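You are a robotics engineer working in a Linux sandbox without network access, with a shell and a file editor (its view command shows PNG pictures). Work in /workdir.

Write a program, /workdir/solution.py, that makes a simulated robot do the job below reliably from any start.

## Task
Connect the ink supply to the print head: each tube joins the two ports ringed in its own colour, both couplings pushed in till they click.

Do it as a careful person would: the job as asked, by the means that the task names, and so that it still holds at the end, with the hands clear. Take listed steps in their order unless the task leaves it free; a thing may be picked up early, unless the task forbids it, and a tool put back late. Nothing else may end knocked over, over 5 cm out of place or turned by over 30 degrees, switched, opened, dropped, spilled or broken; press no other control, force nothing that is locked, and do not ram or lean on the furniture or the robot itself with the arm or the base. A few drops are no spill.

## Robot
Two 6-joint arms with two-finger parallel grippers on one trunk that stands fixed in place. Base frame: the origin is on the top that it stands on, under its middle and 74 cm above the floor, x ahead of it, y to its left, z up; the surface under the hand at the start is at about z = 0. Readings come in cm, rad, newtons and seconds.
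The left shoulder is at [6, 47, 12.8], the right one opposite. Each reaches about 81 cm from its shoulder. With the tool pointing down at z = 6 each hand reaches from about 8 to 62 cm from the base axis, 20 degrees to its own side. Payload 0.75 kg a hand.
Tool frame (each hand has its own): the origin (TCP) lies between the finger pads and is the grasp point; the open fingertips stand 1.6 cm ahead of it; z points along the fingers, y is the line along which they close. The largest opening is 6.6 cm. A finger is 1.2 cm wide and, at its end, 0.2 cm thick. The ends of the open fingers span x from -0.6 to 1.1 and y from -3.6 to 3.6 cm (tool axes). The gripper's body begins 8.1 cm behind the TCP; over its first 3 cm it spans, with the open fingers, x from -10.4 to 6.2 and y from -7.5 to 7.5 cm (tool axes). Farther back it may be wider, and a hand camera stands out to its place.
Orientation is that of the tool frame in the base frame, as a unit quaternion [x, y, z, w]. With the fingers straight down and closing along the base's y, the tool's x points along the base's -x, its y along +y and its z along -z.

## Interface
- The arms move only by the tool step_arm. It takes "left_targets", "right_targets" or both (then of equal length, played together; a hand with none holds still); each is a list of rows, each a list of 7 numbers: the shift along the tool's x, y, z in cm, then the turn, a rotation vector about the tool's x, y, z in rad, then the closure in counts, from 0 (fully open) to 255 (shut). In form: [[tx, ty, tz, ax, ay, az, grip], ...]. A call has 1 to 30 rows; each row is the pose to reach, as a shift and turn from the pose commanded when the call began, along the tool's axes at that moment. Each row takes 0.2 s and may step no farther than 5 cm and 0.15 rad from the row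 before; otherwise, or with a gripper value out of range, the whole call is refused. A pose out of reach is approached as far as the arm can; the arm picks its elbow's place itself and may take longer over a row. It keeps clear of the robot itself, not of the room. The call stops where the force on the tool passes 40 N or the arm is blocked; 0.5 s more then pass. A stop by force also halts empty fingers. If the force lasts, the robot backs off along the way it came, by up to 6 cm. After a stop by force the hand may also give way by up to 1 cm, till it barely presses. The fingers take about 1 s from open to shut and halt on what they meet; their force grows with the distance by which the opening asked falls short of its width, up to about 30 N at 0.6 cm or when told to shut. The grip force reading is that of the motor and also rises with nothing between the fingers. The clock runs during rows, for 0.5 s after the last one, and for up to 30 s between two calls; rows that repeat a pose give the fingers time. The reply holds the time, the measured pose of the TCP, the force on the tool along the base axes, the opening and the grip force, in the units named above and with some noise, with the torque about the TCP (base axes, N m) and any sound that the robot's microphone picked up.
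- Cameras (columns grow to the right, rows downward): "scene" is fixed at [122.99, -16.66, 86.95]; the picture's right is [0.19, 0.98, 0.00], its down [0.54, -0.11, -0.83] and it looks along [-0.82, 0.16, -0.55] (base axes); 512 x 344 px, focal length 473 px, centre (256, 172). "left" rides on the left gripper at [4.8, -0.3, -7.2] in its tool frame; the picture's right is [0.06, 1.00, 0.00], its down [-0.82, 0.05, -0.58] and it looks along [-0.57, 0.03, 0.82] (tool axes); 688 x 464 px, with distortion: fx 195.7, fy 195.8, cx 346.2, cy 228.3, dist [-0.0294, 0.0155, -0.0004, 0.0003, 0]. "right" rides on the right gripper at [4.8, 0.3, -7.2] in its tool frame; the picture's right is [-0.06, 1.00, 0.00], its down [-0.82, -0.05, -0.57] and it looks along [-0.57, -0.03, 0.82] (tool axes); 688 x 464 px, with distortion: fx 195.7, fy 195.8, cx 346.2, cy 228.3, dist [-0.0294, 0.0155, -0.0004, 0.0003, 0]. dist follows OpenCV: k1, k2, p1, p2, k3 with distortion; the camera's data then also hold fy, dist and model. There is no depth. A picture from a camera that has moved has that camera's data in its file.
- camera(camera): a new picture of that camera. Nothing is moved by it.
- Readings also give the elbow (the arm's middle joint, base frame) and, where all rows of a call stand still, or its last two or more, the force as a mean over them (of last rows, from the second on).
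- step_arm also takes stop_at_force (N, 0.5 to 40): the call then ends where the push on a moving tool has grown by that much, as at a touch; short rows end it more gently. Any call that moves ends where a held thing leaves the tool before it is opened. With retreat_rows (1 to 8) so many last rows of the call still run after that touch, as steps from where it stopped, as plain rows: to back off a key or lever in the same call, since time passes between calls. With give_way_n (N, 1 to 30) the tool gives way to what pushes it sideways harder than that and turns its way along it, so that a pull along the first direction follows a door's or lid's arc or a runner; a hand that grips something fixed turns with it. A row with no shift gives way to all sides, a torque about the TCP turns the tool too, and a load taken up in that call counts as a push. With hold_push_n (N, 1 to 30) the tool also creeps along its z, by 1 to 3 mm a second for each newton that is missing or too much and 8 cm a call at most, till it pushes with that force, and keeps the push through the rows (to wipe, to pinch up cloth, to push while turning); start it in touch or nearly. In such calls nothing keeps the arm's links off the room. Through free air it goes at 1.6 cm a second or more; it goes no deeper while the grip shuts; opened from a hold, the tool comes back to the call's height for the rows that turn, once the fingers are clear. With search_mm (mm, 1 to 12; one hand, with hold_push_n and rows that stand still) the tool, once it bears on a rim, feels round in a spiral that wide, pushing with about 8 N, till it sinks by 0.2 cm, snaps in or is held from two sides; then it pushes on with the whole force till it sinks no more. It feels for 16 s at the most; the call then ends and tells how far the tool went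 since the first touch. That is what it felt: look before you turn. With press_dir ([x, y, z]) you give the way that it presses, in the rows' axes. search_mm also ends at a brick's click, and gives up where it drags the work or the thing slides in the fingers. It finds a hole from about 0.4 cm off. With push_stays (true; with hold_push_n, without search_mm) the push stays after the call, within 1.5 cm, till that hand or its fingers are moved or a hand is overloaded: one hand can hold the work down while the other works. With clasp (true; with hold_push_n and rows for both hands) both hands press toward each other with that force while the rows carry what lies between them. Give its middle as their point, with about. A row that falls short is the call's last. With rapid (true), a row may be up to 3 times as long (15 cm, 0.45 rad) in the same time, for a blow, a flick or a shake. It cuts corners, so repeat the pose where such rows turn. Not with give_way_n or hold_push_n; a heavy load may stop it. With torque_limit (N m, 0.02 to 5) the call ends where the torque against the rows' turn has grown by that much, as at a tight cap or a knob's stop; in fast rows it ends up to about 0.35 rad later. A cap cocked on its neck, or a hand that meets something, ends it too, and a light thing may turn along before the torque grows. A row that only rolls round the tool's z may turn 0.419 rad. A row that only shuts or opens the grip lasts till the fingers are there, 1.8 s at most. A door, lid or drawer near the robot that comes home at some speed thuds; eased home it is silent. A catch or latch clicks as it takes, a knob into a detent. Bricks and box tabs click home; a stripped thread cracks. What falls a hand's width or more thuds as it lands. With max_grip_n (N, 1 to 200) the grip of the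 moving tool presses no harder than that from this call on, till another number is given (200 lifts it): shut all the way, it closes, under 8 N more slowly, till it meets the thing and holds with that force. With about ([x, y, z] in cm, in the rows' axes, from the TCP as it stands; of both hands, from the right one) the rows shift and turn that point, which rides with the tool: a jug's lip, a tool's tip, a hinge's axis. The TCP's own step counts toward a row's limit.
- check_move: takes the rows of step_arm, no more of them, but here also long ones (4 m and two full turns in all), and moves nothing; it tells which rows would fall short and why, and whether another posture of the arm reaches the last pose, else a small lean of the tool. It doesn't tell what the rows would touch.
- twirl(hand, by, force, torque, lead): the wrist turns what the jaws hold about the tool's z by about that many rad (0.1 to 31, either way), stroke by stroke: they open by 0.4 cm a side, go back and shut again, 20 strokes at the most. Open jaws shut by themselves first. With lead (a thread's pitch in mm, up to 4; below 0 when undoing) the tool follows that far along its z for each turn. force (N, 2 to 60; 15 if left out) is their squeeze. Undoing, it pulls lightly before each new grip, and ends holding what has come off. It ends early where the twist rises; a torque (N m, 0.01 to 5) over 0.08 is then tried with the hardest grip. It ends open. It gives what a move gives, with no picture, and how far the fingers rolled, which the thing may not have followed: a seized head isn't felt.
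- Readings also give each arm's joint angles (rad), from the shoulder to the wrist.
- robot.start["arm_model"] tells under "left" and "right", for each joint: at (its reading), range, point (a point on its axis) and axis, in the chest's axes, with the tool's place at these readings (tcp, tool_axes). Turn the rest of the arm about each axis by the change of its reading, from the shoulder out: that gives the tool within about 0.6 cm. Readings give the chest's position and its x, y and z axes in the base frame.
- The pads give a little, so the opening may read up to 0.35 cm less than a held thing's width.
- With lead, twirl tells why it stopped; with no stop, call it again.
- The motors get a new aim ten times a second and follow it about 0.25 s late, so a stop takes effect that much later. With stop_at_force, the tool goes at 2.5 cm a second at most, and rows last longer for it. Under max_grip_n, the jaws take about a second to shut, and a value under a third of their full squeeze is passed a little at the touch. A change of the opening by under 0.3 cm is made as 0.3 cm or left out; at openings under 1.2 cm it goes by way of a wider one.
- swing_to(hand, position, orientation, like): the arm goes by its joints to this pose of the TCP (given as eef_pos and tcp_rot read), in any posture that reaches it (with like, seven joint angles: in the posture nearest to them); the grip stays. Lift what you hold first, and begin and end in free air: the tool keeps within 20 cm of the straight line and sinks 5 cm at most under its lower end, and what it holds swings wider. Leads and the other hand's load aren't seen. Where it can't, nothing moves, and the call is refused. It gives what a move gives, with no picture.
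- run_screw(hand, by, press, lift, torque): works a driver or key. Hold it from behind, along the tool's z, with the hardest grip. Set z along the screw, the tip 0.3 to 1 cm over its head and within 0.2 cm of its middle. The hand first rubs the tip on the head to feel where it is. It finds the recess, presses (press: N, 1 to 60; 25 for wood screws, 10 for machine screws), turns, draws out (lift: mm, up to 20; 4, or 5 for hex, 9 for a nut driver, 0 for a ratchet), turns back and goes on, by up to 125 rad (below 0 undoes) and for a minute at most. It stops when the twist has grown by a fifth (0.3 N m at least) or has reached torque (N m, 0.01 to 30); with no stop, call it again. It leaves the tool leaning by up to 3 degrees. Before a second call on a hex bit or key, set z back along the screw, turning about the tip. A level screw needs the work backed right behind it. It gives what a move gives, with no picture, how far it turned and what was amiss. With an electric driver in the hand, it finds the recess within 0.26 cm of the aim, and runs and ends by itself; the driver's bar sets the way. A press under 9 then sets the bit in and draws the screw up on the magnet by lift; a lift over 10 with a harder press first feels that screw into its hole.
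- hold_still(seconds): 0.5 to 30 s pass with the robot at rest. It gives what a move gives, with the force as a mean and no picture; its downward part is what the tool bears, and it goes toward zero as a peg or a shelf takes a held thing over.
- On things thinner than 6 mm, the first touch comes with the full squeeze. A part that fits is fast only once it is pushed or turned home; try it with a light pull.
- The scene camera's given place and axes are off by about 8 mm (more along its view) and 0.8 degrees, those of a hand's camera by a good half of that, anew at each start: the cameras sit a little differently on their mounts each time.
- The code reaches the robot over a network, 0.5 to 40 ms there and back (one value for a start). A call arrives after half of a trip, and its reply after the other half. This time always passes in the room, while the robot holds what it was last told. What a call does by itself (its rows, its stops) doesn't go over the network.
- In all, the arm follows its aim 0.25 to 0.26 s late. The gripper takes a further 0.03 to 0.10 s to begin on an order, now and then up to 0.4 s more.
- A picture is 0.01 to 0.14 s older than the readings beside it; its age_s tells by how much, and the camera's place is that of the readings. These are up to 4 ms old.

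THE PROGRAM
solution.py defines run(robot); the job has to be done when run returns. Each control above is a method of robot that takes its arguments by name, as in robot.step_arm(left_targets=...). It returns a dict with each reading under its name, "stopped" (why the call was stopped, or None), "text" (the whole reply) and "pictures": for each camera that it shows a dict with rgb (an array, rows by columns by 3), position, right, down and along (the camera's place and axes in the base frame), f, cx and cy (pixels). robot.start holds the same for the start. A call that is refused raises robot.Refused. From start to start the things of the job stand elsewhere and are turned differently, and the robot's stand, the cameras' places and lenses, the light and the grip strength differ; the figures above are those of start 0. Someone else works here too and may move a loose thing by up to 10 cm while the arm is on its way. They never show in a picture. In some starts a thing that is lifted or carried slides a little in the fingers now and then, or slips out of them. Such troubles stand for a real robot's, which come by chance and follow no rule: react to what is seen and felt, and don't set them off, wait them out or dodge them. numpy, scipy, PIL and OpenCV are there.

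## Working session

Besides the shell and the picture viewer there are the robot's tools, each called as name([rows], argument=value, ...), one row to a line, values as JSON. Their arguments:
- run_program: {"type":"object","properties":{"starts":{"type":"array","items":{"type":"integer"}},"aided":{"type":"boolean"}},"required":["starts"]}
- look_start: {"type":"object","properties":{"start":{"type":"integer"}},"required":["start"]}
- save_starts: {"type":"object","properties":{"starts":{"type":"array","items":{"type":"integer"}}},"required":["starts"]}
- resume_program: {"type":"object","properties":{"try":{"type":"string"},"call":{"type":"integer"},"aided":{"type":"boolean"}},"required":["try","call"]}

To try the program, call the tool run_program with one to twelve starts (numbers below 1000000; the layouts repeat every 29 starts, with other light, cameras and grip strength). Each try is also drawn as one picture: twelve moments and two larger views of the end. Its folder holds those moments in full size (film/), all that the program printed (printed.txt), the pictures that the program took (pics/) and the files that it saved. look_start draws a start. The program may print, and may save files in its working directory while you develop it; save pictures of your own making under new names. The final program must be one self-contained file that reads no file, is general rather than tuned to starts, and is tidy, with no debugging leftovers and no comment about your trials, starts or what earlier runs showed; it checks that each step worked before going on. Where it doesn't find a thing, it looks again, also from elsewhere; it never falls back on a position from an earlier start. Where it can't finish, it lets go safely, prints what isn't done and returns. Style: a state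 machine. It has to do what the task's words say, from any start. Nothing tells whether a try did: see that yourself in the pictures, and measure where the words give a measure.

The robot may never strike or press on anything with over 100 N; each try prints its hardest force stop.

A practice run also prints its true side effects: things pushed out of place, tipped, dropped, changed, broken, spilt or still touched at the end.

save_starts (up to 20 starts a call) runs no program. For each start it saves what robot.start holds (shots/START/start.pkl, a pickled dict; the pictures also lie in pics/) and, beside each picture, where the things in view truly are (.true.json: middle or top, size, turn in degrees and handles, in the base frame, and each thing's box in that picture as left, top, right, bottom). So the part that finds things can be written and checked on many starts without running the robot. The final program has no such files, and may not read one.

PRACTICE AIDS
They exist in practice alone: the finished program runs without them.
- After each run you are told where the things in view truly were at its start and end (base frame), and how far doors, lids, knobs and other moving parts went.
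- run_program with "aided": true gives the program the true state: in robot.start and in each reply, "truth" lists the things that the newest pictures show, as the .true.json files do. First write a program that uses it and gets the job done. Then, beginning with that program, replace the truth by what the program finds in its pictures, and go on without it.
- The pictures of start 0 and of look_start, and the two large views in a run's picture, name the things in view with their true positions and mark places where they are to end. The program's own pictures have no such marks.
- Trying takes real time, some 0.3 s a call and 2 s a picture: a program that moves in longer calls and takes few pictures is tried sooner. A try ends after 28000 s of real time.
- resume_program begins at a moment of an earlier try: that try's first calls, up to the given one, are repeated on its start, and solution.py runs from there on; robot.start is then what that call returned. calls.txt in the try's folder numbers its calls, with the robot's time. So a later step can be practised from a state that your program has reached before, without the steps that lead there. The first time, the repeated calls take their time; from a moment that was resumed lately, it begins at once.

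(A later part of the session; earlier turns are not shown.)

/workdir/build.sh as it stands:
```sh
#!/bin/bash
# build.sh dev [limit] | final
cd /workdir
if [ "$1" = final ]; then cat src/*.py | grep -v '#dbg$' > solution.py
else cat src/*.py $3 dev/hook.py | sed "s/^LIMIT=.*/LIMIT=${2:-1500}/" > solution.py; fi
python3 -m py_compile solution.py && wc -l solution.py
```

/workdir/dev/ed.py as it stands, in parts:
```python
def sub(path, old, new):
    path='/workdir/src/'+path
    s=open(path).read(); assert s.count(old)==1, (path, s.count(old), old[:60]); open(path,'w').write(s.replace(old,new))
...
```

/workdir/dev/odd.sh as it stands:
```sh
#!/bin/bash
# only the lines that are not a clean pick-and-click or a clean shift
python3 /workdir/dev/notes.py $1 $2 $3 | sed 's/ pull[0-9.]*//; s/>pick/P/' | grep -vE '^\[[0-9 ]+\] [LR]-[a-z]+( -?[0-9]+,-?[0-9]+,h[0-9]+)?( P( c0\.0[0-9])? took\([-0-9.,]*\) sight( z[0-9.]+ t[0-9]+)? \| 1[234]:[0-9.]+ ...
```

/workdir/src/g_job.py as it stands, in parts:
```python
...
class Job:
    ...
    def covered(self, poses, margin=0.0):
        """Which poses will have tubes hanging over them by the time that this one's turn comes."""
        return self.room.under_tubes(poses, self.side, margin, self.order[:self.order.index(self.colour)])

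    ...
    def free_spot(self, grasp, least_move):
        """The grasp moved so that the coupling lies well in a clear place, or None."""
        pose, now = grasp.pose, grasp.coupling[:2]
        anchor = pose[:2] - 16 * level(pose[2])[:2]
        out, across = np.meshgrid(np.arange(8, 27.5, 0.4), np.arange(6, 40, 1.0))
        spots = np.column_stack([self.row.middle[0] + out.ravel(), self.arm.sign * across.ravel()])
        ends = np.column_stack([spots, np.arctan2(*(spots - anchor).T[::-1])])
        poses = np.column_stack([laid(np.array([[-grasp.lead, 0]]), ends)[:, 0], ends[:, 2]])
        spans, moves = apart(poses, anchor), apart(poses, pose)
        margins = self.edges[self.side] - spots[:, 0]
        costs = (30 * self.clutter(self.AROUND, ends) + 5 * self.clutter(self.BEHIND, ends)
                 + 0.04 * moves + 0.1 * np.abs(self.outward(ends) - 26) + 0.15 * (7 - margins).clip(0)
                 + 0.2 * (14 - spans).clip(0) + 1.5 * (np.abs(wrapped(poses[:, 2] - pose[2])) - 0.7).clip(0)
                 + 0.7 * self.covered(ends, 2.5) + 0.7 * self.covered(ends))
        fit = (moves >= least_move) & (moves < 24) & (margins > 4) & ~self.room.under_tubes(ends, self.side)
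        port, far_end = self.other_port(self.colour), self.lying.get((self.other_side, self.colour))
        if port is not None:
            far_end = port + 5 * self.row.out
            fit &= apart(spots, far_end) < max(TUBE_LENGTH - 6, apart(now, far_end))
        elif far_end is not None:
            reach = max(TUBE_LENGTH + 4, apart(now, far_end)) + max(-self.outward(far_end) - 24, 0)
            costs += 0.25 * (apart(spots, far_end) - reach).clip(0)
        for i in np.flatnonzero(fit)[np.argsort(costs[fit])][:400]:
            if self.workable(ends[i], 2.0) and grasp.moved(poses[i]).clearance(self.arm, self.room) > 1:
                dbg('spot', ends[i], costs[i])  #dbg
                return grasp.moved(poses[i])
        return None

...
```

```bash
cd /workdir; sed -n 317,841p src/g_job.py
```

```text
    def shut(self, aim):
        self.arm.want_opening(0)
        self.arm.send([aim] * 3)
        self.arm.set_opening(0)

    def take(self, grasp):
        """Comes down and shuts the fingers; gives the width that they hold and their height."""
        arm = self.arm
        arm.want_opening(grasp.opening)
        if grasp.kind == 'shallow':
            self.come_down(grasp)
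        else:
            height = self.touch_down(grasp)
            short = height > arm.floor + 0.6
            self.stopped_short[self.side] = self.stopped_short[self.side] + 1 if short else 0
        if grasp.kind == 'tube':
            # The lower of two slanted fingers has to stay on the table while they shut.
            arm.go(grasp.above(height - 0.15 - grasp.opening / 2 * abs(grasp.tool[2, 1])), free=False)
        self.shut(arm.ease_off() if grasp.kind == 'deep' else arm.aim)
        dbg('took', (arm.pose()[0] - grasp.place)[2] - arm.floor, arm.reading('opening'), arm.reading('grip_force'), arm.pose()[0] - grasp.place)  #dbg
        return arm.reading('opening'), (arm.pose()[0] - grasp.place)[2] - arm.floor

    def lift(self):
        """Lifts what is held, drawing a stem out from under any tube that lies across it."""
        place, tool = self.arm.pose()
        up, back = self.grasp.up, -level(self.grasp.pose[2]) * (self.grasp.kind != 'tube')
        for way in (3.0, 1.5, 0.0):
            if self.grasp.moved(self.grasp.pose + way * back).clearance(self.arm, self.room) > 0.6:
                break
        self.arm.go((place + 0.8 * up, tool), (place + 1.8 * up + 0.8 * way * back, tool),
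                    (place + 5 * up + way * back, tool))

    def move_aside(self, spot, least_width, most_width):
        """Takes what lies under the hand and, if it has the right width, lays it on the spot."""
        if least_width < self.take(self.grasp)[0] < most_width:
            self.lift()
            self.put_down(spot)
        else:
            self.let_go(self.grasp.up)

    def holding(self):
        return 0.95 < self.arm.reading('opening') < 1.6

    def let_go(self, up=UP):
        self.arm.set_opening(2.4)
        place, tool = self.arm.pose()
        self.arm.go((place + 5 * up, tool))

    def put_down(self, spot):
        if self.travel(*spot.above(2.5), height=6.5) and self.arm.reading('opening') > 0.05:
            self.arm.go(spot.above(self.arm.floor + 0.2))
        dbg('put', self.arm.reading('opening'))  #dbg
        self.let_go(spot.up)
        self.lying[self.end] = spot.coupling

    # ------------------------------------------------------------ at the port

    def aimed(self, depth, aside=(0, 0), pitch=0.0):
        """The tool's pose with the stem's tip so deep in the port, and so far aside of it."""
        lean = np.arctan2(self.held_axis[2], self.held_axis[0])
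        tool = hand_axes(self.row.place[2] + np.pi, lean + self.pitch + pitch)
        tip = self.port + self.row.axes @ [-depth, *aside]
        return tip - tool @ (self.held + STEM_END * self.held_axis), tool

    def in_hand(self):
        """The held coupling's middle and the way that it points."""
        place, tool = self.arm.pose()
        return place + tool @ self.held, tool @ self.held_axis

    def off_port(self):
        """The tip's depth in the port and its distance aside of it (along the row, up)."""
        middle, ahead = self.in_hand()
        out, *aside = (middle + STEM_END * ahead - self.port) @ self.row.axes
        return -out, np.array(aside)

    def depth(self):
        """The tip's depth in the port, counted from the face where that has been felt."""
        return self.off_port()[0] - self.face

    def sight_port(self, view):
        """Takes the port's place and the coupling's seat in the fingers from the view."""
        self.face = 0.0
        sighting = sight_row(view, self.row, 0.15)
        if sighting:
            seen, port = sighting[0], self.row.port(self.colour)
            error = view.place + view.axes @ seen.axes.T @ (port - seen.place) - port
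            self.port = port + error * [0.5, 1.0, 0.5] + self.port_error[self.side]
        slide = front_edge(view, *self.in_hand())
        if slide is not None:
            self.held = self.held + slide * self.held_axis
        dbg('sight', sighting and error, slide, *self.off_port(), self.arm.reading('opening'), truth_of(self.colour, self.port))  #dbg

    def shove(self, force, rocks=(0, 0)):
        """Presses along the port's axis, rocking up and down about the tip by these degrees."""
        arm = self.arm
        depth, aside = self.off_port()
        postures = [arm.posture(*self.aimed(depth, aside, np.radians(rock))) for rock in rocks]
        aims = [arm.pressing(q, self.port, -force * self.row.out) for q in postures if q is not None]
        if aims:
            arm.send([(arm.aim + aims[0]) / 2] + aims)
        dbg('shove', force, *self.off_port(), np.degrees(rotation_vector(arm.pose()[1] @ self.aimed(0)[1].T)), arm.reading('contact_force'), 'SNAP' * ('snap' in arm.reply['text']), (arm.reply['stopped'] or '')[:60], truth_now(self))  #dbg

    def feel_round(self, radius):
        """Slides the lightly pressed tip round a small circle, for it to drop into the hole."""
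        arm, depth = self.arm, self.off_port()[0]
        angles = self.arm.sign * np.pi / 2 + np.arange(9) * np.pi / 4
        asides = [self.aside, *(self.aside + radius * np.column_stack([np.sin(angles), np.cos(angles)]))]
        aims = []
        for before, aside in zip(asides, asides[1:]):
            q = arm.posture(*self.aimed(depth, aside))
            if q is not None:
                aims.append(arm.pressing(q, self.port, -4.5 * self.row.out,
                                         self.row.axes @ [0, *(aside - before)]))
        arm.send(aims)
        dbg('round', radius, *self.off_port(), truth_now(self))  #dbg

    def relax(self):
        self.arm.send([(self.arm.aim + self.arm.ease_off()) / 2, self.arm.ease_off()])

    # ------------------------------------------------------------ states

    def begin(self):
        """The right arm makes room for the left one."""
        self.take_turn('left')
        return self.find_ports

    def find_ports(self):
        """The arm looks for its row of ports, each time from another place."""
        arm, places = self.arm, self.viewpoints[self.side]
        if not places:
            print(f'The ports on the {self.side} were not found.')
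            return self.finish
        self.room.rows.pop(self.side, None)
        arm.offset = np.zeros(6)
        arm.want_opening(OPEN)
        eye = self.eyes[self.side] = Eye(arm)
        self.travel(np.array(places.pop(0)) * [1, arm.sign, 1], hand_axes(np.pi))
        view = eye.look()
        eye.row = find_row(view, arm.sign, self.pitches)
        if not (eye.row and eye.note(view, 1.0)):
            self.pitches = Row.PITCHES
            return self.find_ports
        eye.fit()
        self.room.rows[self.side] = eye.row
        return self.calibrate

    def calibrate(self):
        """The arm learns its own errors from views of the rings; all but one of them have to agree."""
        arm, eye, row, views, misfits = self.arm, self.eye, self.row, [], 0
        for out, along, z, turn in ((17, -7, 14, 0), (13, 3, 11, -0.7), (10, 8, 9, -0.2), (13, 4, 7, -1.0),
                                    (8, -8, 8, 0), (13, -6, 7, 0.9), (6.5, 6, 7, 0), (18, 6, 19, 0)):
            place = row.middle + row.axes @ [out, along * arm.sign, z - PORT_HEIGHT]
            if misfits < 2 and self.travel(place, hand_axes(np.pi + turn * arm.sign), height=0):
                views.append(eye.look())
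                if eye.note(views[-1], 1.0):
                    eye.fit()
                    dbg('calib', len(eye.sightings), eye.misfit)  #dbg
                    if eye.misfit >= 2:
                        misfits += 1
                        eye.sightings.pop()
                        eye.fit()
        if len(eye.sightings) < 5 or misfits > 1:
            self.pitches = [pitch for pitch in Row.PITCHES if pitch != row.pitch]
            return self.find_ports
        eye.find_fingers(views)
        eye.fit()
        dbg('calib', len(eye.sightings), np.degrees(arm.offset), eye.mount[:3], row.place, eye.misfit)  #dbg
        return self.feel_table

    def feel_table(self):
        """Notes where the couplings lie, where the table ends and at what reading it is met."""
        arm, heights = self.arm, []
        self.survey()
        self.edges[self.side] = max([plan.table_end() for plan in self.plans], default=np.inf)
        dbg('table', self.edges)  #dbg
        for out in (12, 22):
            wish = np.array([self.row.middle[0] + out, 20 * arm.sign, arm.sign * np.pi / 2])
            poses = wish + np.array(list(itertools.product(np.arange(-3, 3.1, 0.5), range(-12, 21), [0])))
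            costs = (self.clutter(patch((-1.2, 1.2), (0.3, 1.5), 0.3), poses)
                     + 0.001 * apart(poses, wish))
            grasp = Grasp(poses[costs.argmin()], 'tube', 0.0)
            arm.want_opening(grasp.opening)
            if self.travel(*grasp.above(3), height=5):
                heights.append(self.touch_down(grasp))
                arm.go(grasp.above(5))
        arm.floor = min(np.mean(heights), min(heights) + 0.1) if heights else 0.0
        if self.other_side in self.room.rows:
            return self.make_order
        self.take_turn(self.other_side)
        self.pitches = Row.PITCHES
        return self.find_ports

    def make_order(self):
        """The tube nearest to the boxes goes first; before that, ill-placed ends are moved."""
        def out(end):
            pose = self.lying.get(end)
            return 15 if pose is None else pose[0] - self.room.rows[end[0]].middle[0]

        self.order = sorted(COLOURS, key=lambda colour: sum(out((side, colour)) for side in SIDES))
        middle = np.mean([row.middle[1] for row in self.room.rows.values()])
        self.to_clear = sorted((end for end in itertools.product(SIDES, COLOURS) if end not in self.lying
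                                or out(end) < 12 or abs(self.lying[end][1] - middle) < 19),
                               key=lambda end: (end[0] != self.side, -out(end)))
        dbg('order', self.to_clear, self.order, self.lying)  #dbg
        return self.choose

    def choose(self):
        """Chooses the next end; one that may fall off the table is moved before all else."""
        for end in sorted(set(self.lying) - self.room.home - self.rescued):
            if self.on_brink(end):
                self.rescued.add(end)
                self.to_clear.insert(0, end)
        self.clearing = bool(self.to_clear)
        if self.clearing:
            side, self.colour = self.to_clear.pop(0)
        else:
            ends = [end for end in itertools.product(SIDES, COLOURS)
                    if end not in self.room.home and self.visits[end] < self.VISITS]
            if not ends:
                return self.check_ports
            side, self.colour = min(ends, key=self.rank)
            self.visits[side, self.colour] += 1
        self.take_turn(side)
        self.looks = 0
        return self.find

    def find(self):
        """Looks for the coupling and decides how to get at it."""
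        self.looks += 1
        if self.looks > self.LOOKS_PER_VISIT:
            return self.choose
        if self.stopped_short[self.side] >= self.SHORT_STOPS:
            print(f'The {self.side} fingertips no longer get down to the table; something clings to them.')
            return self.finish
        self.plans, self.felt, self.port = [], set(), None
        for across in (24, 11, 36):
            self.pose = self.survey(across).get(self.end)
            if self.pose is not None:
                break
        else:
            return self.tug
        dbg('found', self.pose)  #dbg
        if not self.workable(self.pose, 1.0):
            return self.shift
        if self.clearing:
            ill_placed = self.in_the_way(self.pose) or self.on_brink(self.end)
            return self.shift if ill_placed and self.looks < 3 else self.choose
        return self.pick

    def shift(self):
        """Takes the coupling by its upper half, clear of other tubes, and moves it to a free spot."""
        self.grasp = self.upright_grasp(self.pose, 'shallow')
        if self.grasp is None or self.looks % 3 == 0:
            return self.tug
        if not self.hover(self.near_couplings):
            return self.find if self.looks % 2 else self.tug
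        dbg('style', np.degrees(self.grasp.style[1:3]), self.grasp.style[3])  #dbg
        hemmed_in = self.plans[0].crowding(self.colour, self.pose) > 0.38
        if (hemmed_in and self.looks % 3 == 1) or self.may_wedge():
            return self.tug
        if self.looks < 5 and self.overhung(self.AROUND, self.pose):
            return self.tug
        spot = self.free_spot(self.grasp, 1.5 * self.looks)
        if spot is None:
            return self.tug
        self.move_aside(spot, 1.12, 2.0)
        return self.find

    def tug(self):
        """Draws a coupling that is hidden or out of reach into the open by its tube."""
        goal, tried = self.lying.get(self.end, self.row.port(self.colour))[:2], self.tugged[self.end]
        if len(tried) > 1 and len(self.plans) < 4:
            self.survey(11)
        poses = np.vstack([np.zeros((0, 3))] + [plan.stretches(self.colour) for plan in self.plans])
        poses = poses[apart(poses, goal) > 3.8]
        behind = apart(poses, goal)
        if not len(poses):
            return self.find
        toward = goal - poses[:, :2] + [0, 3 * self.arm.sign]
        poses[:, 2] += np.pi * (np.cos(poses[:, 2] - np.arctan2(toward[:, 1], toward[:, 0])) < 0)
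        costs = (np.interp(behind, [3.5, 12, 40], [0, 8.5, 13]) + 80 * self.clutter(self.AROUND * 0.6, poses)
                 + 2 * (self.row.middle[0] + 4 - poses[:, 0]).clip(0)
                 + 0.3 * (-self.arm.sign * poses[:, 1]).clip(0) + 3 * self.room.under_tubes(poses, self.side))
        for spot in tried:
            costs += np.interp(apart(poses, spot), [1.3, 2, 6], [6, 3, 0])
        for _ in range(40):
            i = costs.argmin()
            self.grasp = self.upright_grasp(poses[i], 'tube', 0.9 * min(behind[i], 10))
            if self.grasp:
                break
            costs[apart(poses, poses[i]) < 0.9] = np.inf
        else:
            return self.find
        dbg('tug', self.grasp.pose, np.degrees(self.grasp.style[1:3]), self.grasp.style[3])  #dbg
        tried.append(poses[i, :2])
        if (not self.hover(self.near_stretches) or self.overhung(self.AROUND * 0.7, self.grasp.pose)
                or self.may_wedge()):
            return self.find
        far_off = behind[i] > 12 and self.pose is not None
        spot = self.farther_spot(self.grasp) if far_off else self.free_spot(self.grasp, 5.0)
        dbg('haul', far_off and spot and spot.pose)  #dbg
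        if spot is not None:
            self.move_aside(spot, 0.05, 0.45)
        return self.find

    def pick(self):
        """Hovers over the coupling and sees whether it lies free."""
        self.grasp = Grasp(self.pose)
        if not self.hover(self.near_couplings):
            return self.find if self.looks % 2 else self.tug
        if self.end not in self.deferred and self.loose_riders():
            return self.defer
        choosy = self.looks < 5
        if choosy and self.overhung(self.AROUND, self.pose):
            return self.tug
        if (choosy and self.plans[0].crowding(self.colour, self.pose) > 0.04) or self.may_wedge():
            return self.shift
        return self.grip

    def grip(self):
        """Takes the coupling deep between the fingers and notes how it sits there."""
        width, height = self.take(self.grasp)
        if not 1.0 < width < 1.6 or (self.looks < 5 and (width > 1.36 or height > 0.18)):
            self.let_go()
            return self.shift if width > 1.0 or self.looks % 2 == 0 else self.find
        place, tool = self.arm.pose()
        heading, dip = np.arctan2(tool[1, 0], tool[0, 0]), LEAN - self.grasp.lean
        middle = place + level(heading) * ((np.r_[self.grasp.pose[:2], 0] - place) @ level(heading))
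        # The camera and the fingertips differ on where the table is; take the middle way.
        table = 0.05 + 0.5 * min(place[2] - self.grasp.place[2], self.arm.floor)
        middle[2] = table + BODY_RADIUS * np.cos(dip) + BODY_HALF * np.sin(dip)
        view, ahead = self.eye.look(), hand_axes(heading, -dip)[:, 0]
        middle += ahead * (front_edge(view, middle, ahead) or 0)
        # A tube that rises behind it tips a coupling on its nose; the hand has to tip with it.
        seen_dip = np.clip(dip + 1.2 * stem_dip(view, middle, ahead), 0, LEAN)
        dbg('dip', np.degrees(dip), np.degrees(seen_dip))  #dbg
        if abs(seen_dip - dip) > (0.11 if dip else 0.18) and self.looks <= self.LOOKS_PER_VISIT:
            self.let_go()
            self.looks += 1
            self.grasp = Grasp([*middle[:2], heading], lean=LEAN - seen_dip)
            return self.grip if self.grasp.clearance(self.arm, self.room) > 0.6 else self.shift
        self.held = tool.T @ (middle - place) * [1, 0, 1]
        self.held_axis = tool.T @ ahead * [1, 0, 1]
        dbg('held', self.held, self.held_axis, truth_of(self.colour, middle))  #dbg
        self.lift()
        return self.carry

    def defer(self):
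        """Lets the tube that lies on this one go first, so that it is not dragged along."""
        rider = self.loose_riders()[0]
        self.order.sort(key=lambda colour: colour != rider)
        self.deferred.add(self.end)
        self.visits[self.end] -= 1
        return self.choose

    def carry(self):
        """Brings the coupling before its port and aims anew from there."""
        self.port = self.row.port(self.colour) + self.port_error[self.side]
        self.pitch, self.latched, self.arm.clicked = 0.0, False, False
        arrived = self.holding() and self.travel(*self.aimed(-3.2, (0, 1.2)), height=8)
        if not self.holding():
            return self.lost
        if not arrived:
            return self.lay_back
        self.arm.go(self.aimed(-1.6))
        self.sight_port(self.eye.look())
        self.aims = [(0, 0), (0, 0.45), (0, -0.45), (0, 0.9)]
        return self.enter

    def enter(self):
        """Feels for the hole with the stem's tip, at the next place that is to be tried."""
        if not self.aims:
            return self.lay_back
        self.aside = np.array(self.aims.pop(0))
        arm = self.arm
        if self.off_port()[0] > -1.0:
            arm.go(self.aimed(-1.3, self.aside))
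        for depth in (-0.7, -0.45, -0.25):
            arm.go(self.aimed(depth, self.aside))
            dbg('near', *self.off_port(), arm.trail.T.ravel() * 1e3)  #dbg
            if depth > -0.5 and np.abs(self.off_port()[1] - self.aside).max() < 0.06:
                break
        arm.go(self.aimed(0.0, self.aside), free=False)
        for radius in (0, 0.15, 0.3):
            if radius:
                self.feel_round(radius)
            self.shove(6)
            if not self.holding():
                return self.lost
            self.face = np.clip(self.off_port()[0], -0.2, self.face)
            if arm.clicked or self.depth() > 0.15:
                return self.push
        # The depth is too unsure to tell the face from the hole's mouth; a firmer push does.
        return self.push if self.depth() > 0.05 else self.enter

    def push(self):
        """Pushes along the port's axis, rocking about the tip if need be, till it clicks."""
        for force, least_depth, rocks in self.PUSHES:
            if (self.arm.clicked or self.arm.reply['stopped'] or not self.holding()
                    or not least_depth < self.depth() < 1.3):
                break
            self.shove(force, rocks)
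            if self.latched and force > 12:
                return self.release
        if self.arm.clicked:
            return self.release
        return self.enter if self.depth() < 0.18 and self.aims else self.back_out

    def back_out(self):
        """After a jam, draws the stem out and, once in each grip, sets it at another slant."""
        self.eye.look()  #dbg
        # The hand can only get deeper than the port allows if the coupling gives way in the fingers.
        gave_way = self.depth() > 1.05
        self.relax()
        self.arm.go(self.aimed(-1.6, self.aside), free=False)
        if not self.holding():
            return self.lost
        view = self.eye.look()
        self.sight_port(view)
        dbg('dip back', np.degrees(stem_dip(view, *self.in_hand())))  #dbg
        if gave_way or self.pitch or stem_dip(view, *self.in_hand()) > 0.3:
            return self.lay_back
        self.pitch, self.latched = np.copysign(0.12, self.aside[1]), False
        self.aims = [self.aside] + [aim for aim in ((0, 0), (0, 0.3), (0, -0.3)) if aim != tuple(self.aside)]
        return self.enter

    def release(self):
        """Lets go of a coupling that is home."""
        arm = self.arm
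        self.relax()
        if self.end not in self.felt:
            depth, aside = self.off_port()
            error = np.clip([LATCHED_DEPTH - depth, *aside], -0.15, 0.15)
            self.port_error[self.side] += 0.4 * self.row.axes @ error
        self.room.home.add(self.end)
        self.visits[self.other_side, self.colour] = 0
        self.unchecked = set(SIDES)
        arm.set_opening(2.3)
        place, tool = arm.pose()
        arm.go((place + 1.5 * UP + 0.5 * self.row.out, tool), (place + 6 * UP + 3 * self.row.out, tool))
        dbg('HOME', self.end, truth_now(self))  #dbg
        return self.choose

    def lay_back(self):
        """Lays the coupling down again, to take it anew."""
        if self.port is not None and self.off_port()[0] > -3:
            self.arm.go(self.aimed(-3.2, (0, 1.2)))
        spot = self.free_spot(self.grasp, 3.0) or self.grasp
        self.travel(*spot.above(5), height=8)
        self.put_down(spot)
        return self.find

    def lost(self):
        """The coupling has left the fingers."""
        self.lying[self.end] = np.r_[self.arm.pose()[0][:2], 0]
        self.relax()
        self.let_go(UP + 0.4 * self.row.out)
        return self.find

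    def check_ports(self):
        """Looks along a row to see that every coupling still sits all the way in its port."""
        if not self.unchecked:
            return self.finish
        self.take_turn(self.side if self.side in self.unchecked else min(self.unchecked))
        self.arm.want_opening(OPEN)
        # A coupling that lies below its port can pass for one in it, but not from two places.
        gaps = {colour: [] for side, colour in self.room.home if side == self.side}
        for along in (4, -4, 9, -9):
            place = self.row.middle + self.row.axes @ [8.5, along * self.arm.sign, 8]
            if not gaps or not self.travel(place, hand_axes(np.pi)):
                continue
            sighting = sight_row(self.eye.look(), self.row, 0.15)
            for colour in list(gaps) if sighting else ():
                gap = stand_off(sighting[0], self.eye.fingers, self.row, colour)
                gaps[colour] += [] if gap is None else [gap]
                if len(gaps[colour]) > 1 and np.median(gaps[colour]) < 0.12:
                    del gaps[colour]
        dbg('check', {c: np.round(g, 2) for c, g in gaps.items()})  #dbg
        for colour, seen in gaps.items():
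            self.colour, self.gap = colour, np.median(seen) if len(seen) > 1 else 0.2
            if len(seen) > 1 or self.end not in self.felt:
                if self.reseats[self.end] < self.RESEATS:
                    return self.reseat
                self.room.home.remove(self.end)
                self.visits[self.end] = self.VISITS
        self.unchecked.remove(self.side)
        return self.check_ports

    def reseat(self):
        """Feels for a coupling that was not seen to be home, to push it in again."""
        arm, depth = self.arm, LATCHED_DEPTH - self.gap
        self.reseats[self.end] += 1
        self.grasp = Grasp([self.row.middle[0] + 15, 26 * arm.sign, arm.sign * np.pi / 2])
        self.held = self.grasp.tool.T @ (np.r_[self.grasp.pose[:2], BODY_RADIUS] - self.grasp.place)
        self.held_axis = self.grasp.tool.T @ level(self.grasp.pose[2])
        self.port = self.row.port(self.colour) + self.port_error[self.side]
        self.aside, self.pitch, self.face, self.looks = np.zeros(2), 0.0, 0.0, 0
        self.aims, self.latched, arm.clicked = [], self.gap < LATCH_PLAY, False
        arm.want_opening(2.3)
        if not self.travel(*self.aimed(depth, (0, 4))):
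            return self.check_ports
        arm.go(self.aimed(depth, (0, 1)), self.aimed(depth))
        self.room.home.remove(self.end)
        self.visits[self.end] = min(self.visits[self.end], self.VISITS - 1)
        self.felt.add(self.end)
        self.shut(arm.ease_off())
        return self.push if self.holding() else self.lost

    def recover(self):
        """After a refused move or a fit that failed: empties the hand, then goes on or gives up."""
        if self.holding():
            self.lay_back()
        else:
            self.let_go()
        if self.faults == self.FAULTS:
            return self.finish
        return self.choose if self.order else self.find_ports

    def finish(self):
        """Takes the hand clear of the work."""
        self.park()


def run(robot):
    Job(robot).run()
```

```bash
cd /workdir; ls runs | tail -5; grep -n "spot\|found\|order\|table" runs/048_start7034/notes.txt | head -40; cat dev/hook.py | head -80; ls dev
```

```text
045_start7026
046_start7026
047_start7034
048_start7026
048_start7034
14:[19 23] STATE feel_table left None
15:[23 26] table {'left': np.float64(46.232508985008316)}
30:[50 65] STATE feel_table right None
31:[54 68] table {'left': np.float64(46.232508985008316), 'right': np.float64(47.271463443628576)}
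34:[62 81] STATE make_order right None
35:[62 81] order [('right', 'yellow'), ('right', 'white'), ('right', 'blue'), ('right', 'pink'), ('left', 'black'), ('left', 'white'), ('left', 'pink'), ('left', 'blue')] ['pink', 'blue', 'white', 'green', 'black', 'yellow'] {('left', 'blue'): array([21.73, 36.56,  1.66]), ('left', 'pink'): array([21.98, 13.9 ,  1.62]), ('left', 'yellow'): array([37.46, 34.22,  1.68]), ('left', 'green'): array([31.51, 30.19,  1.63]), ('left', 'white'): array([27.46, 43.13,  1.56]), ('left', 'black'): array([37.77, 17.2 ,  1.53]), ('right', 'blue'): array([ 25.38, -15.67,   4.79]), ('right', 'pink'): array([ 25.07, -38.54,   4.71]), ('right', 'yellow'): array([ 43.62, -17.73,   4.84]), ('right', 'green'): array([ 36.26, -22.08,   4.77]), ('right', 'white'): array([26.92, -9.65,  4.7 ]), ('right', 'black'): array([ 37.01, -35.35,   4.66])}
38:[66 87] found [ 43.65 -17.71   4.84]
41:[70 90] found [26.92 -9.59  4.71]
46:[72 94] spot [ 31.71 -26.    -1.44] 0.75
51:[85 112] found [ 31.7  -26.05   4.84]
54:[89 116] found [ 25.37 -15.62   4.79]
59:[91 120] spot [ 27.31 -26.    -1.46] 0.49
64:[104 137] found [ 27.29 -26.18   4.82]
67:[108 141] found [ 25.13 -38.52   4.74]
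72:[110 145] spot [ 33.31 -33.    -0.9 ] 1.01
77:[123 164] found [ 33.66 -33.07   5.32]
80:[128 171] found [37.73 17.13  1.55]
85:[130 175] spot [35.41 25.    1.66] 0.37
90:[143 191] found [35.21 25.12  1.65]
93:[147 195] found [27.53 26.46  1.62]
96:[151 198] found [21.95 16.74  1.61]
101:[153 202] spot [42.21 27.    0.93] 1.80
106:[166 221] found [42.19 26.69  1.57]
113:[181 237] spot [25.01 25.    2.75] 1.84
119:[195 257] found [27.63 16.65  3.14]
124:[197 259] spot [23.81 24.    2.8 ] 0.87
129:[210 274] found [26.63 23.43  2.94]
132:[214 278] found [46.49 38.51  0.46]
137:[216 284] spot [42.21 33.    0.16] 2.21
142:[230 305] found [42.1  34.4   0.29]
145:[234 308] found [41.99 34.81  0.36]
171:[261 348] found [ 18.91 -14.97   2.98]
213:[372 458] found [31.4  22.51  3.03]
220:[376 463] spot [25.01 26.    2.94] 0.37
225:[389 479] found [31.98 25.09  3.08]
232:[393 484] spot [26.21 24.    3.14] 0.39
237:[406 499] found [33.19 23.8   3.14]
245:[410 503] spot [27.01 26.   -3.12] 0.35
251:[424 520] found [33.79 24.66  3.17]
258:[428 525] spot [24.61 25.   -3.13] 0.41


# ---- dev hook
import pickle as _pk, time as _t
np.set_printoptions(precision=2, suppress=True, linewidth=220)
class _Stop(BaseException): pass
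LIMIT=1500
LOG=[]; NOTE=[]
def trace(arm):
    r=arm.reply
    LOG.append(dict(k='step',side=arm.side,q=arm.q.copy(),aim=arm.aim.copy(),read={k:v for k,v in r.items() if k not in('pictures','truth','text')},text=[l for l in r['text'].split('\n') if not l.startswith(('left','right','time','chest'))]))
def dbg(*a):
    NOTE.append('[%d %.0f] '%(_P.n,_P.t)+' '.join(('%.2f'%x if isinstance(x,(float,np.floating)) else str(x)) for x in a))
def truth_of(col,near,T=None):
    T=T or _P.truth
    if not T: return ''
    k=[np.array(k) for t in T if t['name']==col+' ink tube' for k in t['corners']]
    if not k: return ''
    k=min(k,key=lambda k:np.linalg.norm(k-near))
    c=[t for t in T if t['name']==col+' coupling' and np.linalg.norm(np.array(t['centre'])-k)<3]
    return 'T %s %s %s'%(c[0]['centre'] if c else '',c[0]['tilt'] if c else '',k)
def truth_now(job): return truth_of(job.colour,job.port)
class _P:
    n=0;t=0;truth=None
    def __init__(s,r): s.r=r; s.start=r.start; s.Refused=r.Refused; s.last=r.start
    def __getattr__(s,name):
        def f(**kw):
            _P.n+=1
            if _P.t>LIMIT: raise _Stop()
            o=getattr(s.r,name)(**kw)
            if name=='camera':
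                p=o['pictures'][kw['camera']]
                _P.truth=o.get('truth')
                LOG.append(dict(k='pic',n=_P.n,side=kw['camera'],pic={k:v for k,v in p.items() if k!='rgb'},truth=o.get('truth'),read={k:v for k,v in s.last.items() if k not in('pictures','truth','text')}))
            elif 'time' in o: s.last=o;_P.t=o['time'];_P.truth=o.get('truth') or _P.truth
            return o
        return f
_run=run
def run(robot):
    t0=_t.time();c0=_t.process_time()
    try: _run(_P(robot))
    except _Stop: pass
    finally:
        _pk.dump(dict(log=LOG,start={k:v for k,v in robot.start.items() if k!='pictures'}),open('log.pkl','wb'))
        open('notes.txt','w').write('\n'.join(NOTE)+'\n')
        print('calls',_P.n,'sim',_P.t,'real %.0f cpu %.0f'%(_t.time()-t0,_t.process_time()-c0))
am11.py
an1.py
an2.py
an3.py
an4.py
an5.py
base.py
base2.py
checks.pkl
e1.py
e2.py
e3.py
e4.py
e5.py
ed.py
fuzz.py
held.py
held0.pkl
held1.pkl
heldset.py
hook.py
hs.py
inject.py
kin.py
lay.py
mont.py
notes.py
nt.sh
odd.sh
off.py
pp.py
pq.py
pv.py
scn.py
scn2.py
seat.py
sheet.py
sounds.py
t1.py
t10.py
t11.py
t12.py
t13.py
t14.py
t15.py
t16.py
t17.py
t18.py
t19.py
t2.py
t20.py
t21.py
t22.py
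t23.py
t24.py
t3.py
t30.py
t31.py
t4.py
t5.py
t6.py
t7.py
t8.py
t9.py
top.py
tri.py
vis.py
x1.py
x2.py
x3.py
x_7022.py
x_nodefer.py
x_pinch.py
x_pull.py
x_res.py
x_sab.py
x_still.py
x_stuck.py
```

```bash
cd /workdir; python3 - <<'E'
import sys; sys.path.insert(0,'dev')
from ed import sub
sub('g_job.py', """                 + 0.7 * self.covered(ends, 2.5) + 0.7 * self.covered(ends))
        fit = (moves""", """                 + 0.7 * self.covered(ends, 2.5) + 0.7 * self.covered(ends))
        # A tube that is drawn far outward sweeps the others toward the table's edge.
        costs += 0.25 * (spots[:, 0] - now[0] - 13).clip(0)
        fit = (moves""")
E
./build.sh dev; python3 -c "import solution"; diff -r src_044 src
```

```text
1856 solution.py
diff -r src_044/d_row.py src/d_row.py
58c58
<             if np.all(np.abs(np.log(extent + 1e-6)) < 0.42):
---
>             if np.all(np.abs(np.log(extent + 1e-6)) < 0.55):
171a172
>     STRAIGHT_ELBOW = 0.7
178a180,182
>         if self.arm.q[2] < self.STRAIGHT_ELBOW:
>             # An arm that is nearly straight swings on for a moment after a move.
>             self.arm.read(self.arm.robot.hold_still(seconds=0.5))
diff -r src_044/e_map.py src/e_map.py
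136a137,142
>     def grazes(self, colour, points):
>         """Whether any of the points lies on or right beside a coupling of another colour."""
>         bodies = [laid(self.BODY, pose) for other in COLOURS if other != colour
>                   for _, pose in self.couplings(other)]
>         return any(apart(body[:, None], points).min() < 0.55 for body in bodies)
> 
diff -r src_044/g_job.py src/g_job.py
16,17c16,17
<     VISITS, LOOKS_PER_VISIT, RESEATS, FAULTS = 3, 7, 4, 8
<     VIEWPOINTS = ((33, 16, 17), (30, 12, 14), (30, 21, 14), (38, 16, 22), (35, 8, 16))
---
>     VISITS, LOOKS_PER_VISIT, RESEATS, SHORT_STOPS, FAULTS = 3, 7, 4, 5, 8
>     VIEWPOINTS = ((33, 16, 17), (30, 12, 14), (30, 21, 14), (35, 20, 18), (35, 8, 16))
27c27
<         self.viewpoints = {side: list(self.VIEWPOINTS) for side in SIDES}
---
>         self.viewpoints = {side: 2 * list(self.VIEWPOINTS) for side in SIDES}
35c35
<         self.visits, self.reseats = collections.Counter(), collections.Counter()
---
>         self.visits, self.reseats, self.stopped_short = (collections.Counter() for _ in range(3))
236a237,242
>     def may_wedge(self):
>         """Whether a fingertip would land on another coupling; that is risked on the last visit only."""
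>         tips = self.grasp.place + finger_ends(self.grasp.opening) @ self.grasp.tool.T
>         dbg('graze', self.plans[0].grazes(self.colour, tips))  #dbg
>         return self.visits[self.end] < self.VISITS and self.plans[0].grazes(self.colour, tips)
> 
255a262,263
>         # A tube that is drawn far outward sweeps the others toward the table's edge.
>         costs += 0.25 * (spots[:, 0] - now[0] - 13).clip(0)
323a332,333
>             short = height > arm.floor + 0.6
>             self.stopped_short[self.side] = self.stopped_short[self.side] + 1 if short else 0
448a459
>             self.pitches = Row.PITCHES
455,456c466,467
<         """The arm learns its own errors from views of the rings, which all have to agree."""
<         arm, eye, row, views = self.arm, self.eye, self.row, []
---
>         """The arm learns its own errors from views of the rings; all but one of them have to agree."""
>         arm, eye, row, views, misfits = self.arm, self.eye, self.row, [], 0
460c471
<             if eye.misfit < 2 and self.travel(place, hand_axes(np.pi + turn * arm.sign), height=0):
---
>             if misfits < 2 and self.travel(place, hand_axes(np.pi + turn * arm.sign), height=0):
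465c476,480
<         if len(eye.sightings) < 5 or eye.misfit >= 2:
---
>                     if eye.misfit >= 2:
>                         misfits += 1
>                         eye.sightings.pop()
>                         eye.fit()
>         if len(eye.sightings) < 5 or misfits > 1:
534a550,552
>         if self.stopped_short[self.side] >= self.SHORT_STOPS:
>             print(f'The {self.side} fingertips no longer get down to the table; something clings to them.')
>             return self.finish
558,559c576,577
<         beside_coupling = self.plans[0].crowding(self.colour, self.pose) > 0.38
<         if beside_coupling and self.looks % 3 == 1:
---
>         hemmed_in = self.plans[0].crowding(self.colour, self.pose) > 0.38
>         if (hemmed_in and self.looks % 3 == 1) or self.may_wedge():
596c614,615
<         if not self.hover(self.near_stretches) or self.overhung(self.AROUND * 0.7, self.grasp.pose):
---
>         if (not self.hover(self.near_stretches) or self.overhung(self.AROUND * 0.7, self.grasp.pose)
>                 or self.may_wedge()):
615c634
<         if choosy and self.plans[0].crowding(self.colour, self.pose) > 0.04:
---
>         if (choosy and self.plans[0].crowding(self.colour, self.pose) > 0.04) or self.may_wedge():
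```

run_program(starts=[7034,16,45], aided=true)

```text
start 7034: the program ran to its end; ended at 759 s after 579 calls; force stops 0; side effects: none; picture: runs/049_start7034/film.png
truly, at the start (base frame, cm): yellow ink tube middle [40.3, 8.0, 0.3]; yellow coupling middle [43.1, -18.1, 0.7], turned -174.0 degrees; yellow coupling middle [37.7, 34.2, 0.7], turned 6.0 degrees; black ink tube middle [37.1, -9.1, 0.3]; black coupling middle [36.4, -35.3, 0.7], turned 178.0 degrees; black coupling middle [38.0, 17.2, 0.7], turned -2.0 degrees; green ink tube middle [33.7, 3.9, 0.3]; green coupling middle [35.7, -22.3, 0.7], turned -21.0 degrees; green coupling middle [31.7, 30.1, 0.7], turned -175.0 degrees; pink ink tube middle [23.5, -12.2, 0.3]; pink coupling middle [24.5, -38.5, 0.7], turned 2.0 degrees; pink coupling middle [22.3, 14.0, 0.7], turned -177.0 degrees; white ink tube middle [27.2, 16.5, 0.3]; white coupling middle [26.6, -9.7, 0.7], turned -38.0 degrees; white coupling middle [27.8, 42.8, 0.7], turned -2.0 degrees; blue ink tube middle [23.5, 10.2, 0.3]
truly, at the end (base frame, cm): yellow ink tube middle [26.6, 5.0, 2.9]; yellow coupling middle [17.2, -14.3, 4.0], turned -93.0 degrees; yellow coupling middle [17.2, 24.5, 4.0], turned 90.0 degrees; black ink tube middle [27.2, -9.2, 2.5]; black coupling middle [17.2, -27.8, 4.0], turned 94.0 degrees; black coupling middle [17.2, 9.3, 4.0], turned 88.0 degrees; green ink tube middle [29.6, 7.4, 1.8]; green coupling middle [17.2, -5.3, 4.0], turned -100.0 degrees; green coupling middle [17.2, 20.7, 4.0], turned 90.0 degrees; pink ink tube middle [29.7, -6.4, 1.6]; pink coupling middle [17.2, -18.8, 4.0], turned 99.0 degrees; pink coupling middle [17.2, 5.5, 4.0], turned 89.0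 degrees; white ink tube middle [29.9, 1.6, 1.7]; white coupling middle [17.2, -9.8, 4.0], turned 92.0 degrees; white coupling middle [17.2, 13.1, 4.0], turned 79.0 degrees; blue ink tube middle [25.5, -3.2, 1.7]
calls 579 sim 758.6 real 1428 cpu 25

start 16: the program ran to its end; ended at 769 s after 588 calls; force stops 0; side effects: none; picture: runs/049_start16/film.png
truly, at the start (base frame, cm): yellow ink tube middle [40.3, 8.1, 0.3]; yellow coupling middle [43.1, -18.1, 0.7], turned -174.0 degrees; yellow coupling middle [37.7, 34.2, 0.7], turned 6.0 degrees; black ink tube middle [37.1, -9.0, 0.3]; black coupling middle [36.4, -35.3, 0.7], turned 178.0 degrees; black coupling middle [38.0, 17.2, 0.7], turned -2.0 degrees; green ink tube middle [33.7, 3.9, 0.3]; green coupling middle [35.7, -22.3, 0.7], turned -20.0 degrees; green coupling middle [31.7, 30.1, 0.7], turned -175.0 degrees; pink ink tube middle [23.5, -12.2, 0.3]; pink coupling middle [24.5, -38.5, 0.7], turned 2.0 degrees; pink coupling middle [22.3, 14.0, 0.7], turned -177.0 degrees; white ink tube middle [27.2, 16.6, 0.3]; white coupling middle [26.6, -9.7, 0.7], turned -38.0 degrees; white coupling middle [27.7, 42.8, 0.7], turned -2.0 degrees; blue ink tube middle [23.5, 10.2, 0.3]
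truly, at the end (base frame, cm): yellow ink tube middle [26.6, 5.0, 2.9]; yellow coupling middle [17.2, -14.2, 4.0], turned -102.0 degrees; yellow coupling middle [17.2, 24.5, 4.0], turned 92.0 degrees; black ink tube middle [27.2, -9.1, 2.6]; black coupling middle [17.2, -27.7, 4.0], turned 91.0 degrees; black coupling middle [17.2, 9.3, 4.0], turned -87.0 degrees; green ink tube middle [29.6, 7.5, 1.8]; green coupling middle [17.2, -5.3, 4.0], turned -151.0 degrees; green coupling middle [17.2, 20.7, 4.0], turned 88.0 degrees; pink ink tube middle [29.7, -6.4, 1.6]; pink coupling middle [17.2, -18.7, 4.0], turned -89.0 degrees; pink coupling middle [17.2, 5.5, 4.0], turned 89.0 degrees; white ink tube middle [29.9, 2.0, 1.7]; white coupling middle [17.2, -9.7, 4.0], turned 91.0 degrees; white coupling middle [17.2, 13.1, 4.0], turned -30.0 degrees; blue ink tube middle [25.5, -3.3, 1.7]
calls 588 sim 768.6 real 1495 cpu 26

start 45: the program ran to its end; ended at 1039 s after 807 calls; force stops 0; side effects: none; picture: runs/049_start45/film.png
truly, at the start (base frame, cm): yellow ink tube middle [40.3, 8.0, 0.3]; yellow coupling middle [43.1, -18.1, 0.7], turned -174.0 degrees; yellow coupling middle [37.7, 34.2, 0.7], turned 6.0 degrees; black ink tube middle [37.1, -9.1, 0.3]; black coupling middle [36.4, -35.3, 0.7], turned 178.0 degrees; black coupling middle [38.0, 17.2, 0.7], turned -2.0 degrees; green ink tube middle [33.7, 3.9, 0.3]; green coupling middle [35.7, -22.3, 0.7], turned -21.0 degrees; green coupling middle [31.7, 30.1, 0.7], turned -175.0 degrees; pink ink tube middle [23.5, -12.2, 0.3]; pink coupling middle [24.5, -38.5, 0.7], turned 2.0 degrees; pink coupling middle [22.3, 14.0, 0.7], turned -177.0 degrees; white ink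 tube middle [27.2, 16.5, 0.3]; white coupling middle [26.6, -9.7, 0.7], turned -38.0 degrees; white coupling middle [27.8, 42.8, 0.7], turned -2.0 degrees; blue ink tube middle [23.5, 10.2, 0.3]
truly, at the end (base frame, cm): yellow ink tube middle [26.8, 5.3, 2.6]; yellow coupling middle [17.2, -14.2, 4.0], turned 93.0 degrees; yellow coupling middle [17.2, 24.5, 4.0], turned -83.0 degrees; black ink tube middle [27.1, -9.3, 2.3]; black coupling middle [17.2, -27.7, 4.0], turned -107.0 degrees; black coupling middle [17.2, 9.3, 4.0], turned 90.0 degrees; green ink tube middle [28.2, 5.6, 2.2]; green coupling middle [17.2, -5.3, 4.0], turned 93.0 degrees; green coupling middle [17.2, 20.7, 4.0], turned -79.0 degrees; pink ink tube middle [25.3, -9.6, 2.2]; pink coupling middle [17.2, -18.8, 4.0], turned 90.0 degrees; pink coupling middle [17.2, 5.5, 4.0], turned -91.0 degrees; white ink tube middle [29.8, 1.4, 1.6]; white coupling middle [17.2, -9.8, 4.0], turned -101.0 degrees; white coupling middle [17.2, 13.1, 4.0], turned 89.0 degrees; blue ink tube middle [25.8, -3.1, 1.7]
calls 807 sim 1039.0 real 2084 cpu 37
```

```bash
cd /workdir; dev/odd.sh 049_start45 | head -120
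```

```text
===== 049_start45
[66 86] R-white 27,-10,h269 >shift {graze False} to 32,-27,h-83/0.7 {down -0.03} took(-0.15,1.26)
[85 112] R-blue 25,-16,h273 >shift c0.27 {graze False} to 27,-27,h-84/0.4 {down -0.04} took(-0.08,1.26)
[104 136] R-pink 25,-39,h272 >shift {graze False} to 33,-33,h-51/1.0 {down 0.14} took(0.09,1.25)
[124 166] L-black 37,17,h90 >shift c0.21 {graze False} to 35,25,h95/0.3 {down 0.06} took(-0.01,1.25)
[147 194] L-pink 22,16,h92 >shift c0.16 [0 8]  {graze False} to 26,30,h82/1.7 {down 0.18} {down 0.14} took(0.13,1.25)
[167 220] L-blue 22,25,h95 >shift [0 8]  {graze False} to 28,35,h79/3.2 {down -0.01} took(0.01,1.26)
[186 245] L-pink 26,30,h84 P c0.21 >shift c0.14 {graze False} to 31,35,h72/1.5 {down 0.08} took(0.07,1.26)
[203 267] L-pink 31,35,h73 P {graze False} >grip took(0.08,1.26) {dip 0.00 2.40} sight z3.8 t89 | 14:0.94* OK
[230 306] R-pink 29,-25,h287 P c0.09 >defer
[236 315] R-blue 25,-17,h261 P c0.17 >defer
[242 325] R-pink 29,-25,h286 P c0.08 >shift c0.08 {graze True} >tug at 28,-21,h288 {graze False} to 28,-30,h-79/0.5 took(-0.05,0.29)
[262 352] R-pink 27,-31,h280 P {graze False} >grip took(-0.23,1.26) {dip 0.00 2.40} sight z4.0 t90 | 12:0.96* OK
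[287 386] R-blue 25,-18,h237 P c0.18 >tug at 29,-13,h225
[295 396] R-blue 25,-18,h237 P c0.19 >tug at 29,5,h288 c0.04 {graze False} haul 39,1,h288 took(0.05,0.34)
[314 420] R-blue 23,-18,h211 P c0.06 >tug at 39,-1,h270 c0.11 {graze False} haul 33,4,h270 took(-0.02,0.23)
[337 451] R-blue 23,-18,h226 P >tug at 32,-0,h261 c0.07 {graze False} haul 39,1,h261 took(-0.04,0.29)
[359 482] R-blue 25,-15,h213 P c0.25 {graze False} >grip took(-0.32,1.40) {dip 0.00 4.80} sight | 13:1.03* OK
[388 517] L-blue 23,22,h96 >shift [0 8]  {graze False} to 26,19,h87/2.0 {down -0.03} took(-0.06,1.26)
[403 535] L-blue 25,19,h87 P {graze False} >grip took(-0.04,1.26) {dip 0.00 0.00} sight | 12:0.88* OK
[430 572] R-white 31,-27,h269 P {graze False} >grip took(-0.20,1.25) {dip 0.00 4.80} sight z3.9 t91 | 6:-0.06 o0.13 12:0.88* OK
[459 610] L-white 26,30,h103 P {graze False} >grip took(0.03,1.26) {dip 0.00 2.40} sight z4.0 t90 | 12:0.91* OK
[484 640] L-green 31,30,h96 P {graze False} >grip took(0.05,1.25) {dip 0.00 2.40} sight z4.1 t89 | 12:0.90* OK
[510 673] R-green 36,-22,h269 P c0.19 >shift c0.20 {graze False} to 33,-23,h-102/0.5 {down 0.01} took(0.01,1.26)
[527 694] R-green 33,-23,h265 P {graze False} >grip took(-0.13,1.26) {dip 0.00 2.40} sight z3.8 t90 | 14:0.90* OK
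[554 729] R-black 37,-27,h270 P {graze False} >grip took(-0.14,1.25) {dip 0.00 0.00} sight z4.2 t91 | 6:0.08 o0.16 10:0.85* OK
[581 764] L-black 37,15,h92 P {graze False} >grip took(0.25,1.27) >shift {graze False} to 32,12,h116/1.9 {down 0.10} took(0.09,1.26)
[604 792] L-black 32,12,h113 P c0.11 >shift c0.10 {graze False} to 29,8,h131/3.0 {down 0.10} took(0.07,1.26)
[621 815] L-black 29,8,h128 P {graze False} >grip took(0.51,1.26) >shift >tug at 32,5,h126 {graze False} to 32,13,h121/4.5 took(-0.09,0.23)
[646 845] L-black 32,13,h113 P {graze False} >grip took(0.01,1.26) {dip 0.00 2.40} sight z4.1 t89 | 12:0.86* OK
[671 875] L-yellow 37,34,h96 P {graze False} >grip took(-0.10,1.25) {dip 0.00 0.00} sight z4.2 t89 | 14:0.89* OK
[699 910] R-yellow 43,-15,h282 P {graze False} >grip took(-0.11,1.23) {dip 0.00 2.40} sight z4.6 t89 | 6:0.09 o0.09 6:0.10 o0.27 6:0.26 8:0.27 10:0.28 12:0.28 14:0.40 13:0.51 13:0.52 >back_out sight z4.3 t77 {dip back 8.00} | 6:0.22 8:0.33 10:0.37 12:0.42 14:0.45 13:0.49 13:0.58 >back_out sight z3.8 t81 {dip back -8.00} >lay_back to 39,-18,h-94/1.0
[753 976] R-yellow 39,-18,h268 P {graze False} >grip took(-0.09,1.26) {dip 0.00 2.40} sight z4.1 t91 | 12:0.95* OK >check_ports {{'pink': array([0.33, 0.33, 0.33, 0.35])}} >reseat 8:0.94 10:0.94 12:0.94 14:0.94 OK >check_ports {{}} >check_ports {{}} >check_ports >finish
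```

```bash
cd /workdir; ./build.sh final; grep -c "dbg" solution.py; awk 'length>110' solution.py | wc -l; python3 -m py_compile solution.py && cp solution.py final_050.py && rm -rf src_050 && cp -r src src_050; python3 -m pyflakes solution.py 2>/dev/null; wc -l solution.py
```

```text
1779 solution.py
0
0
1779 solution.py
```

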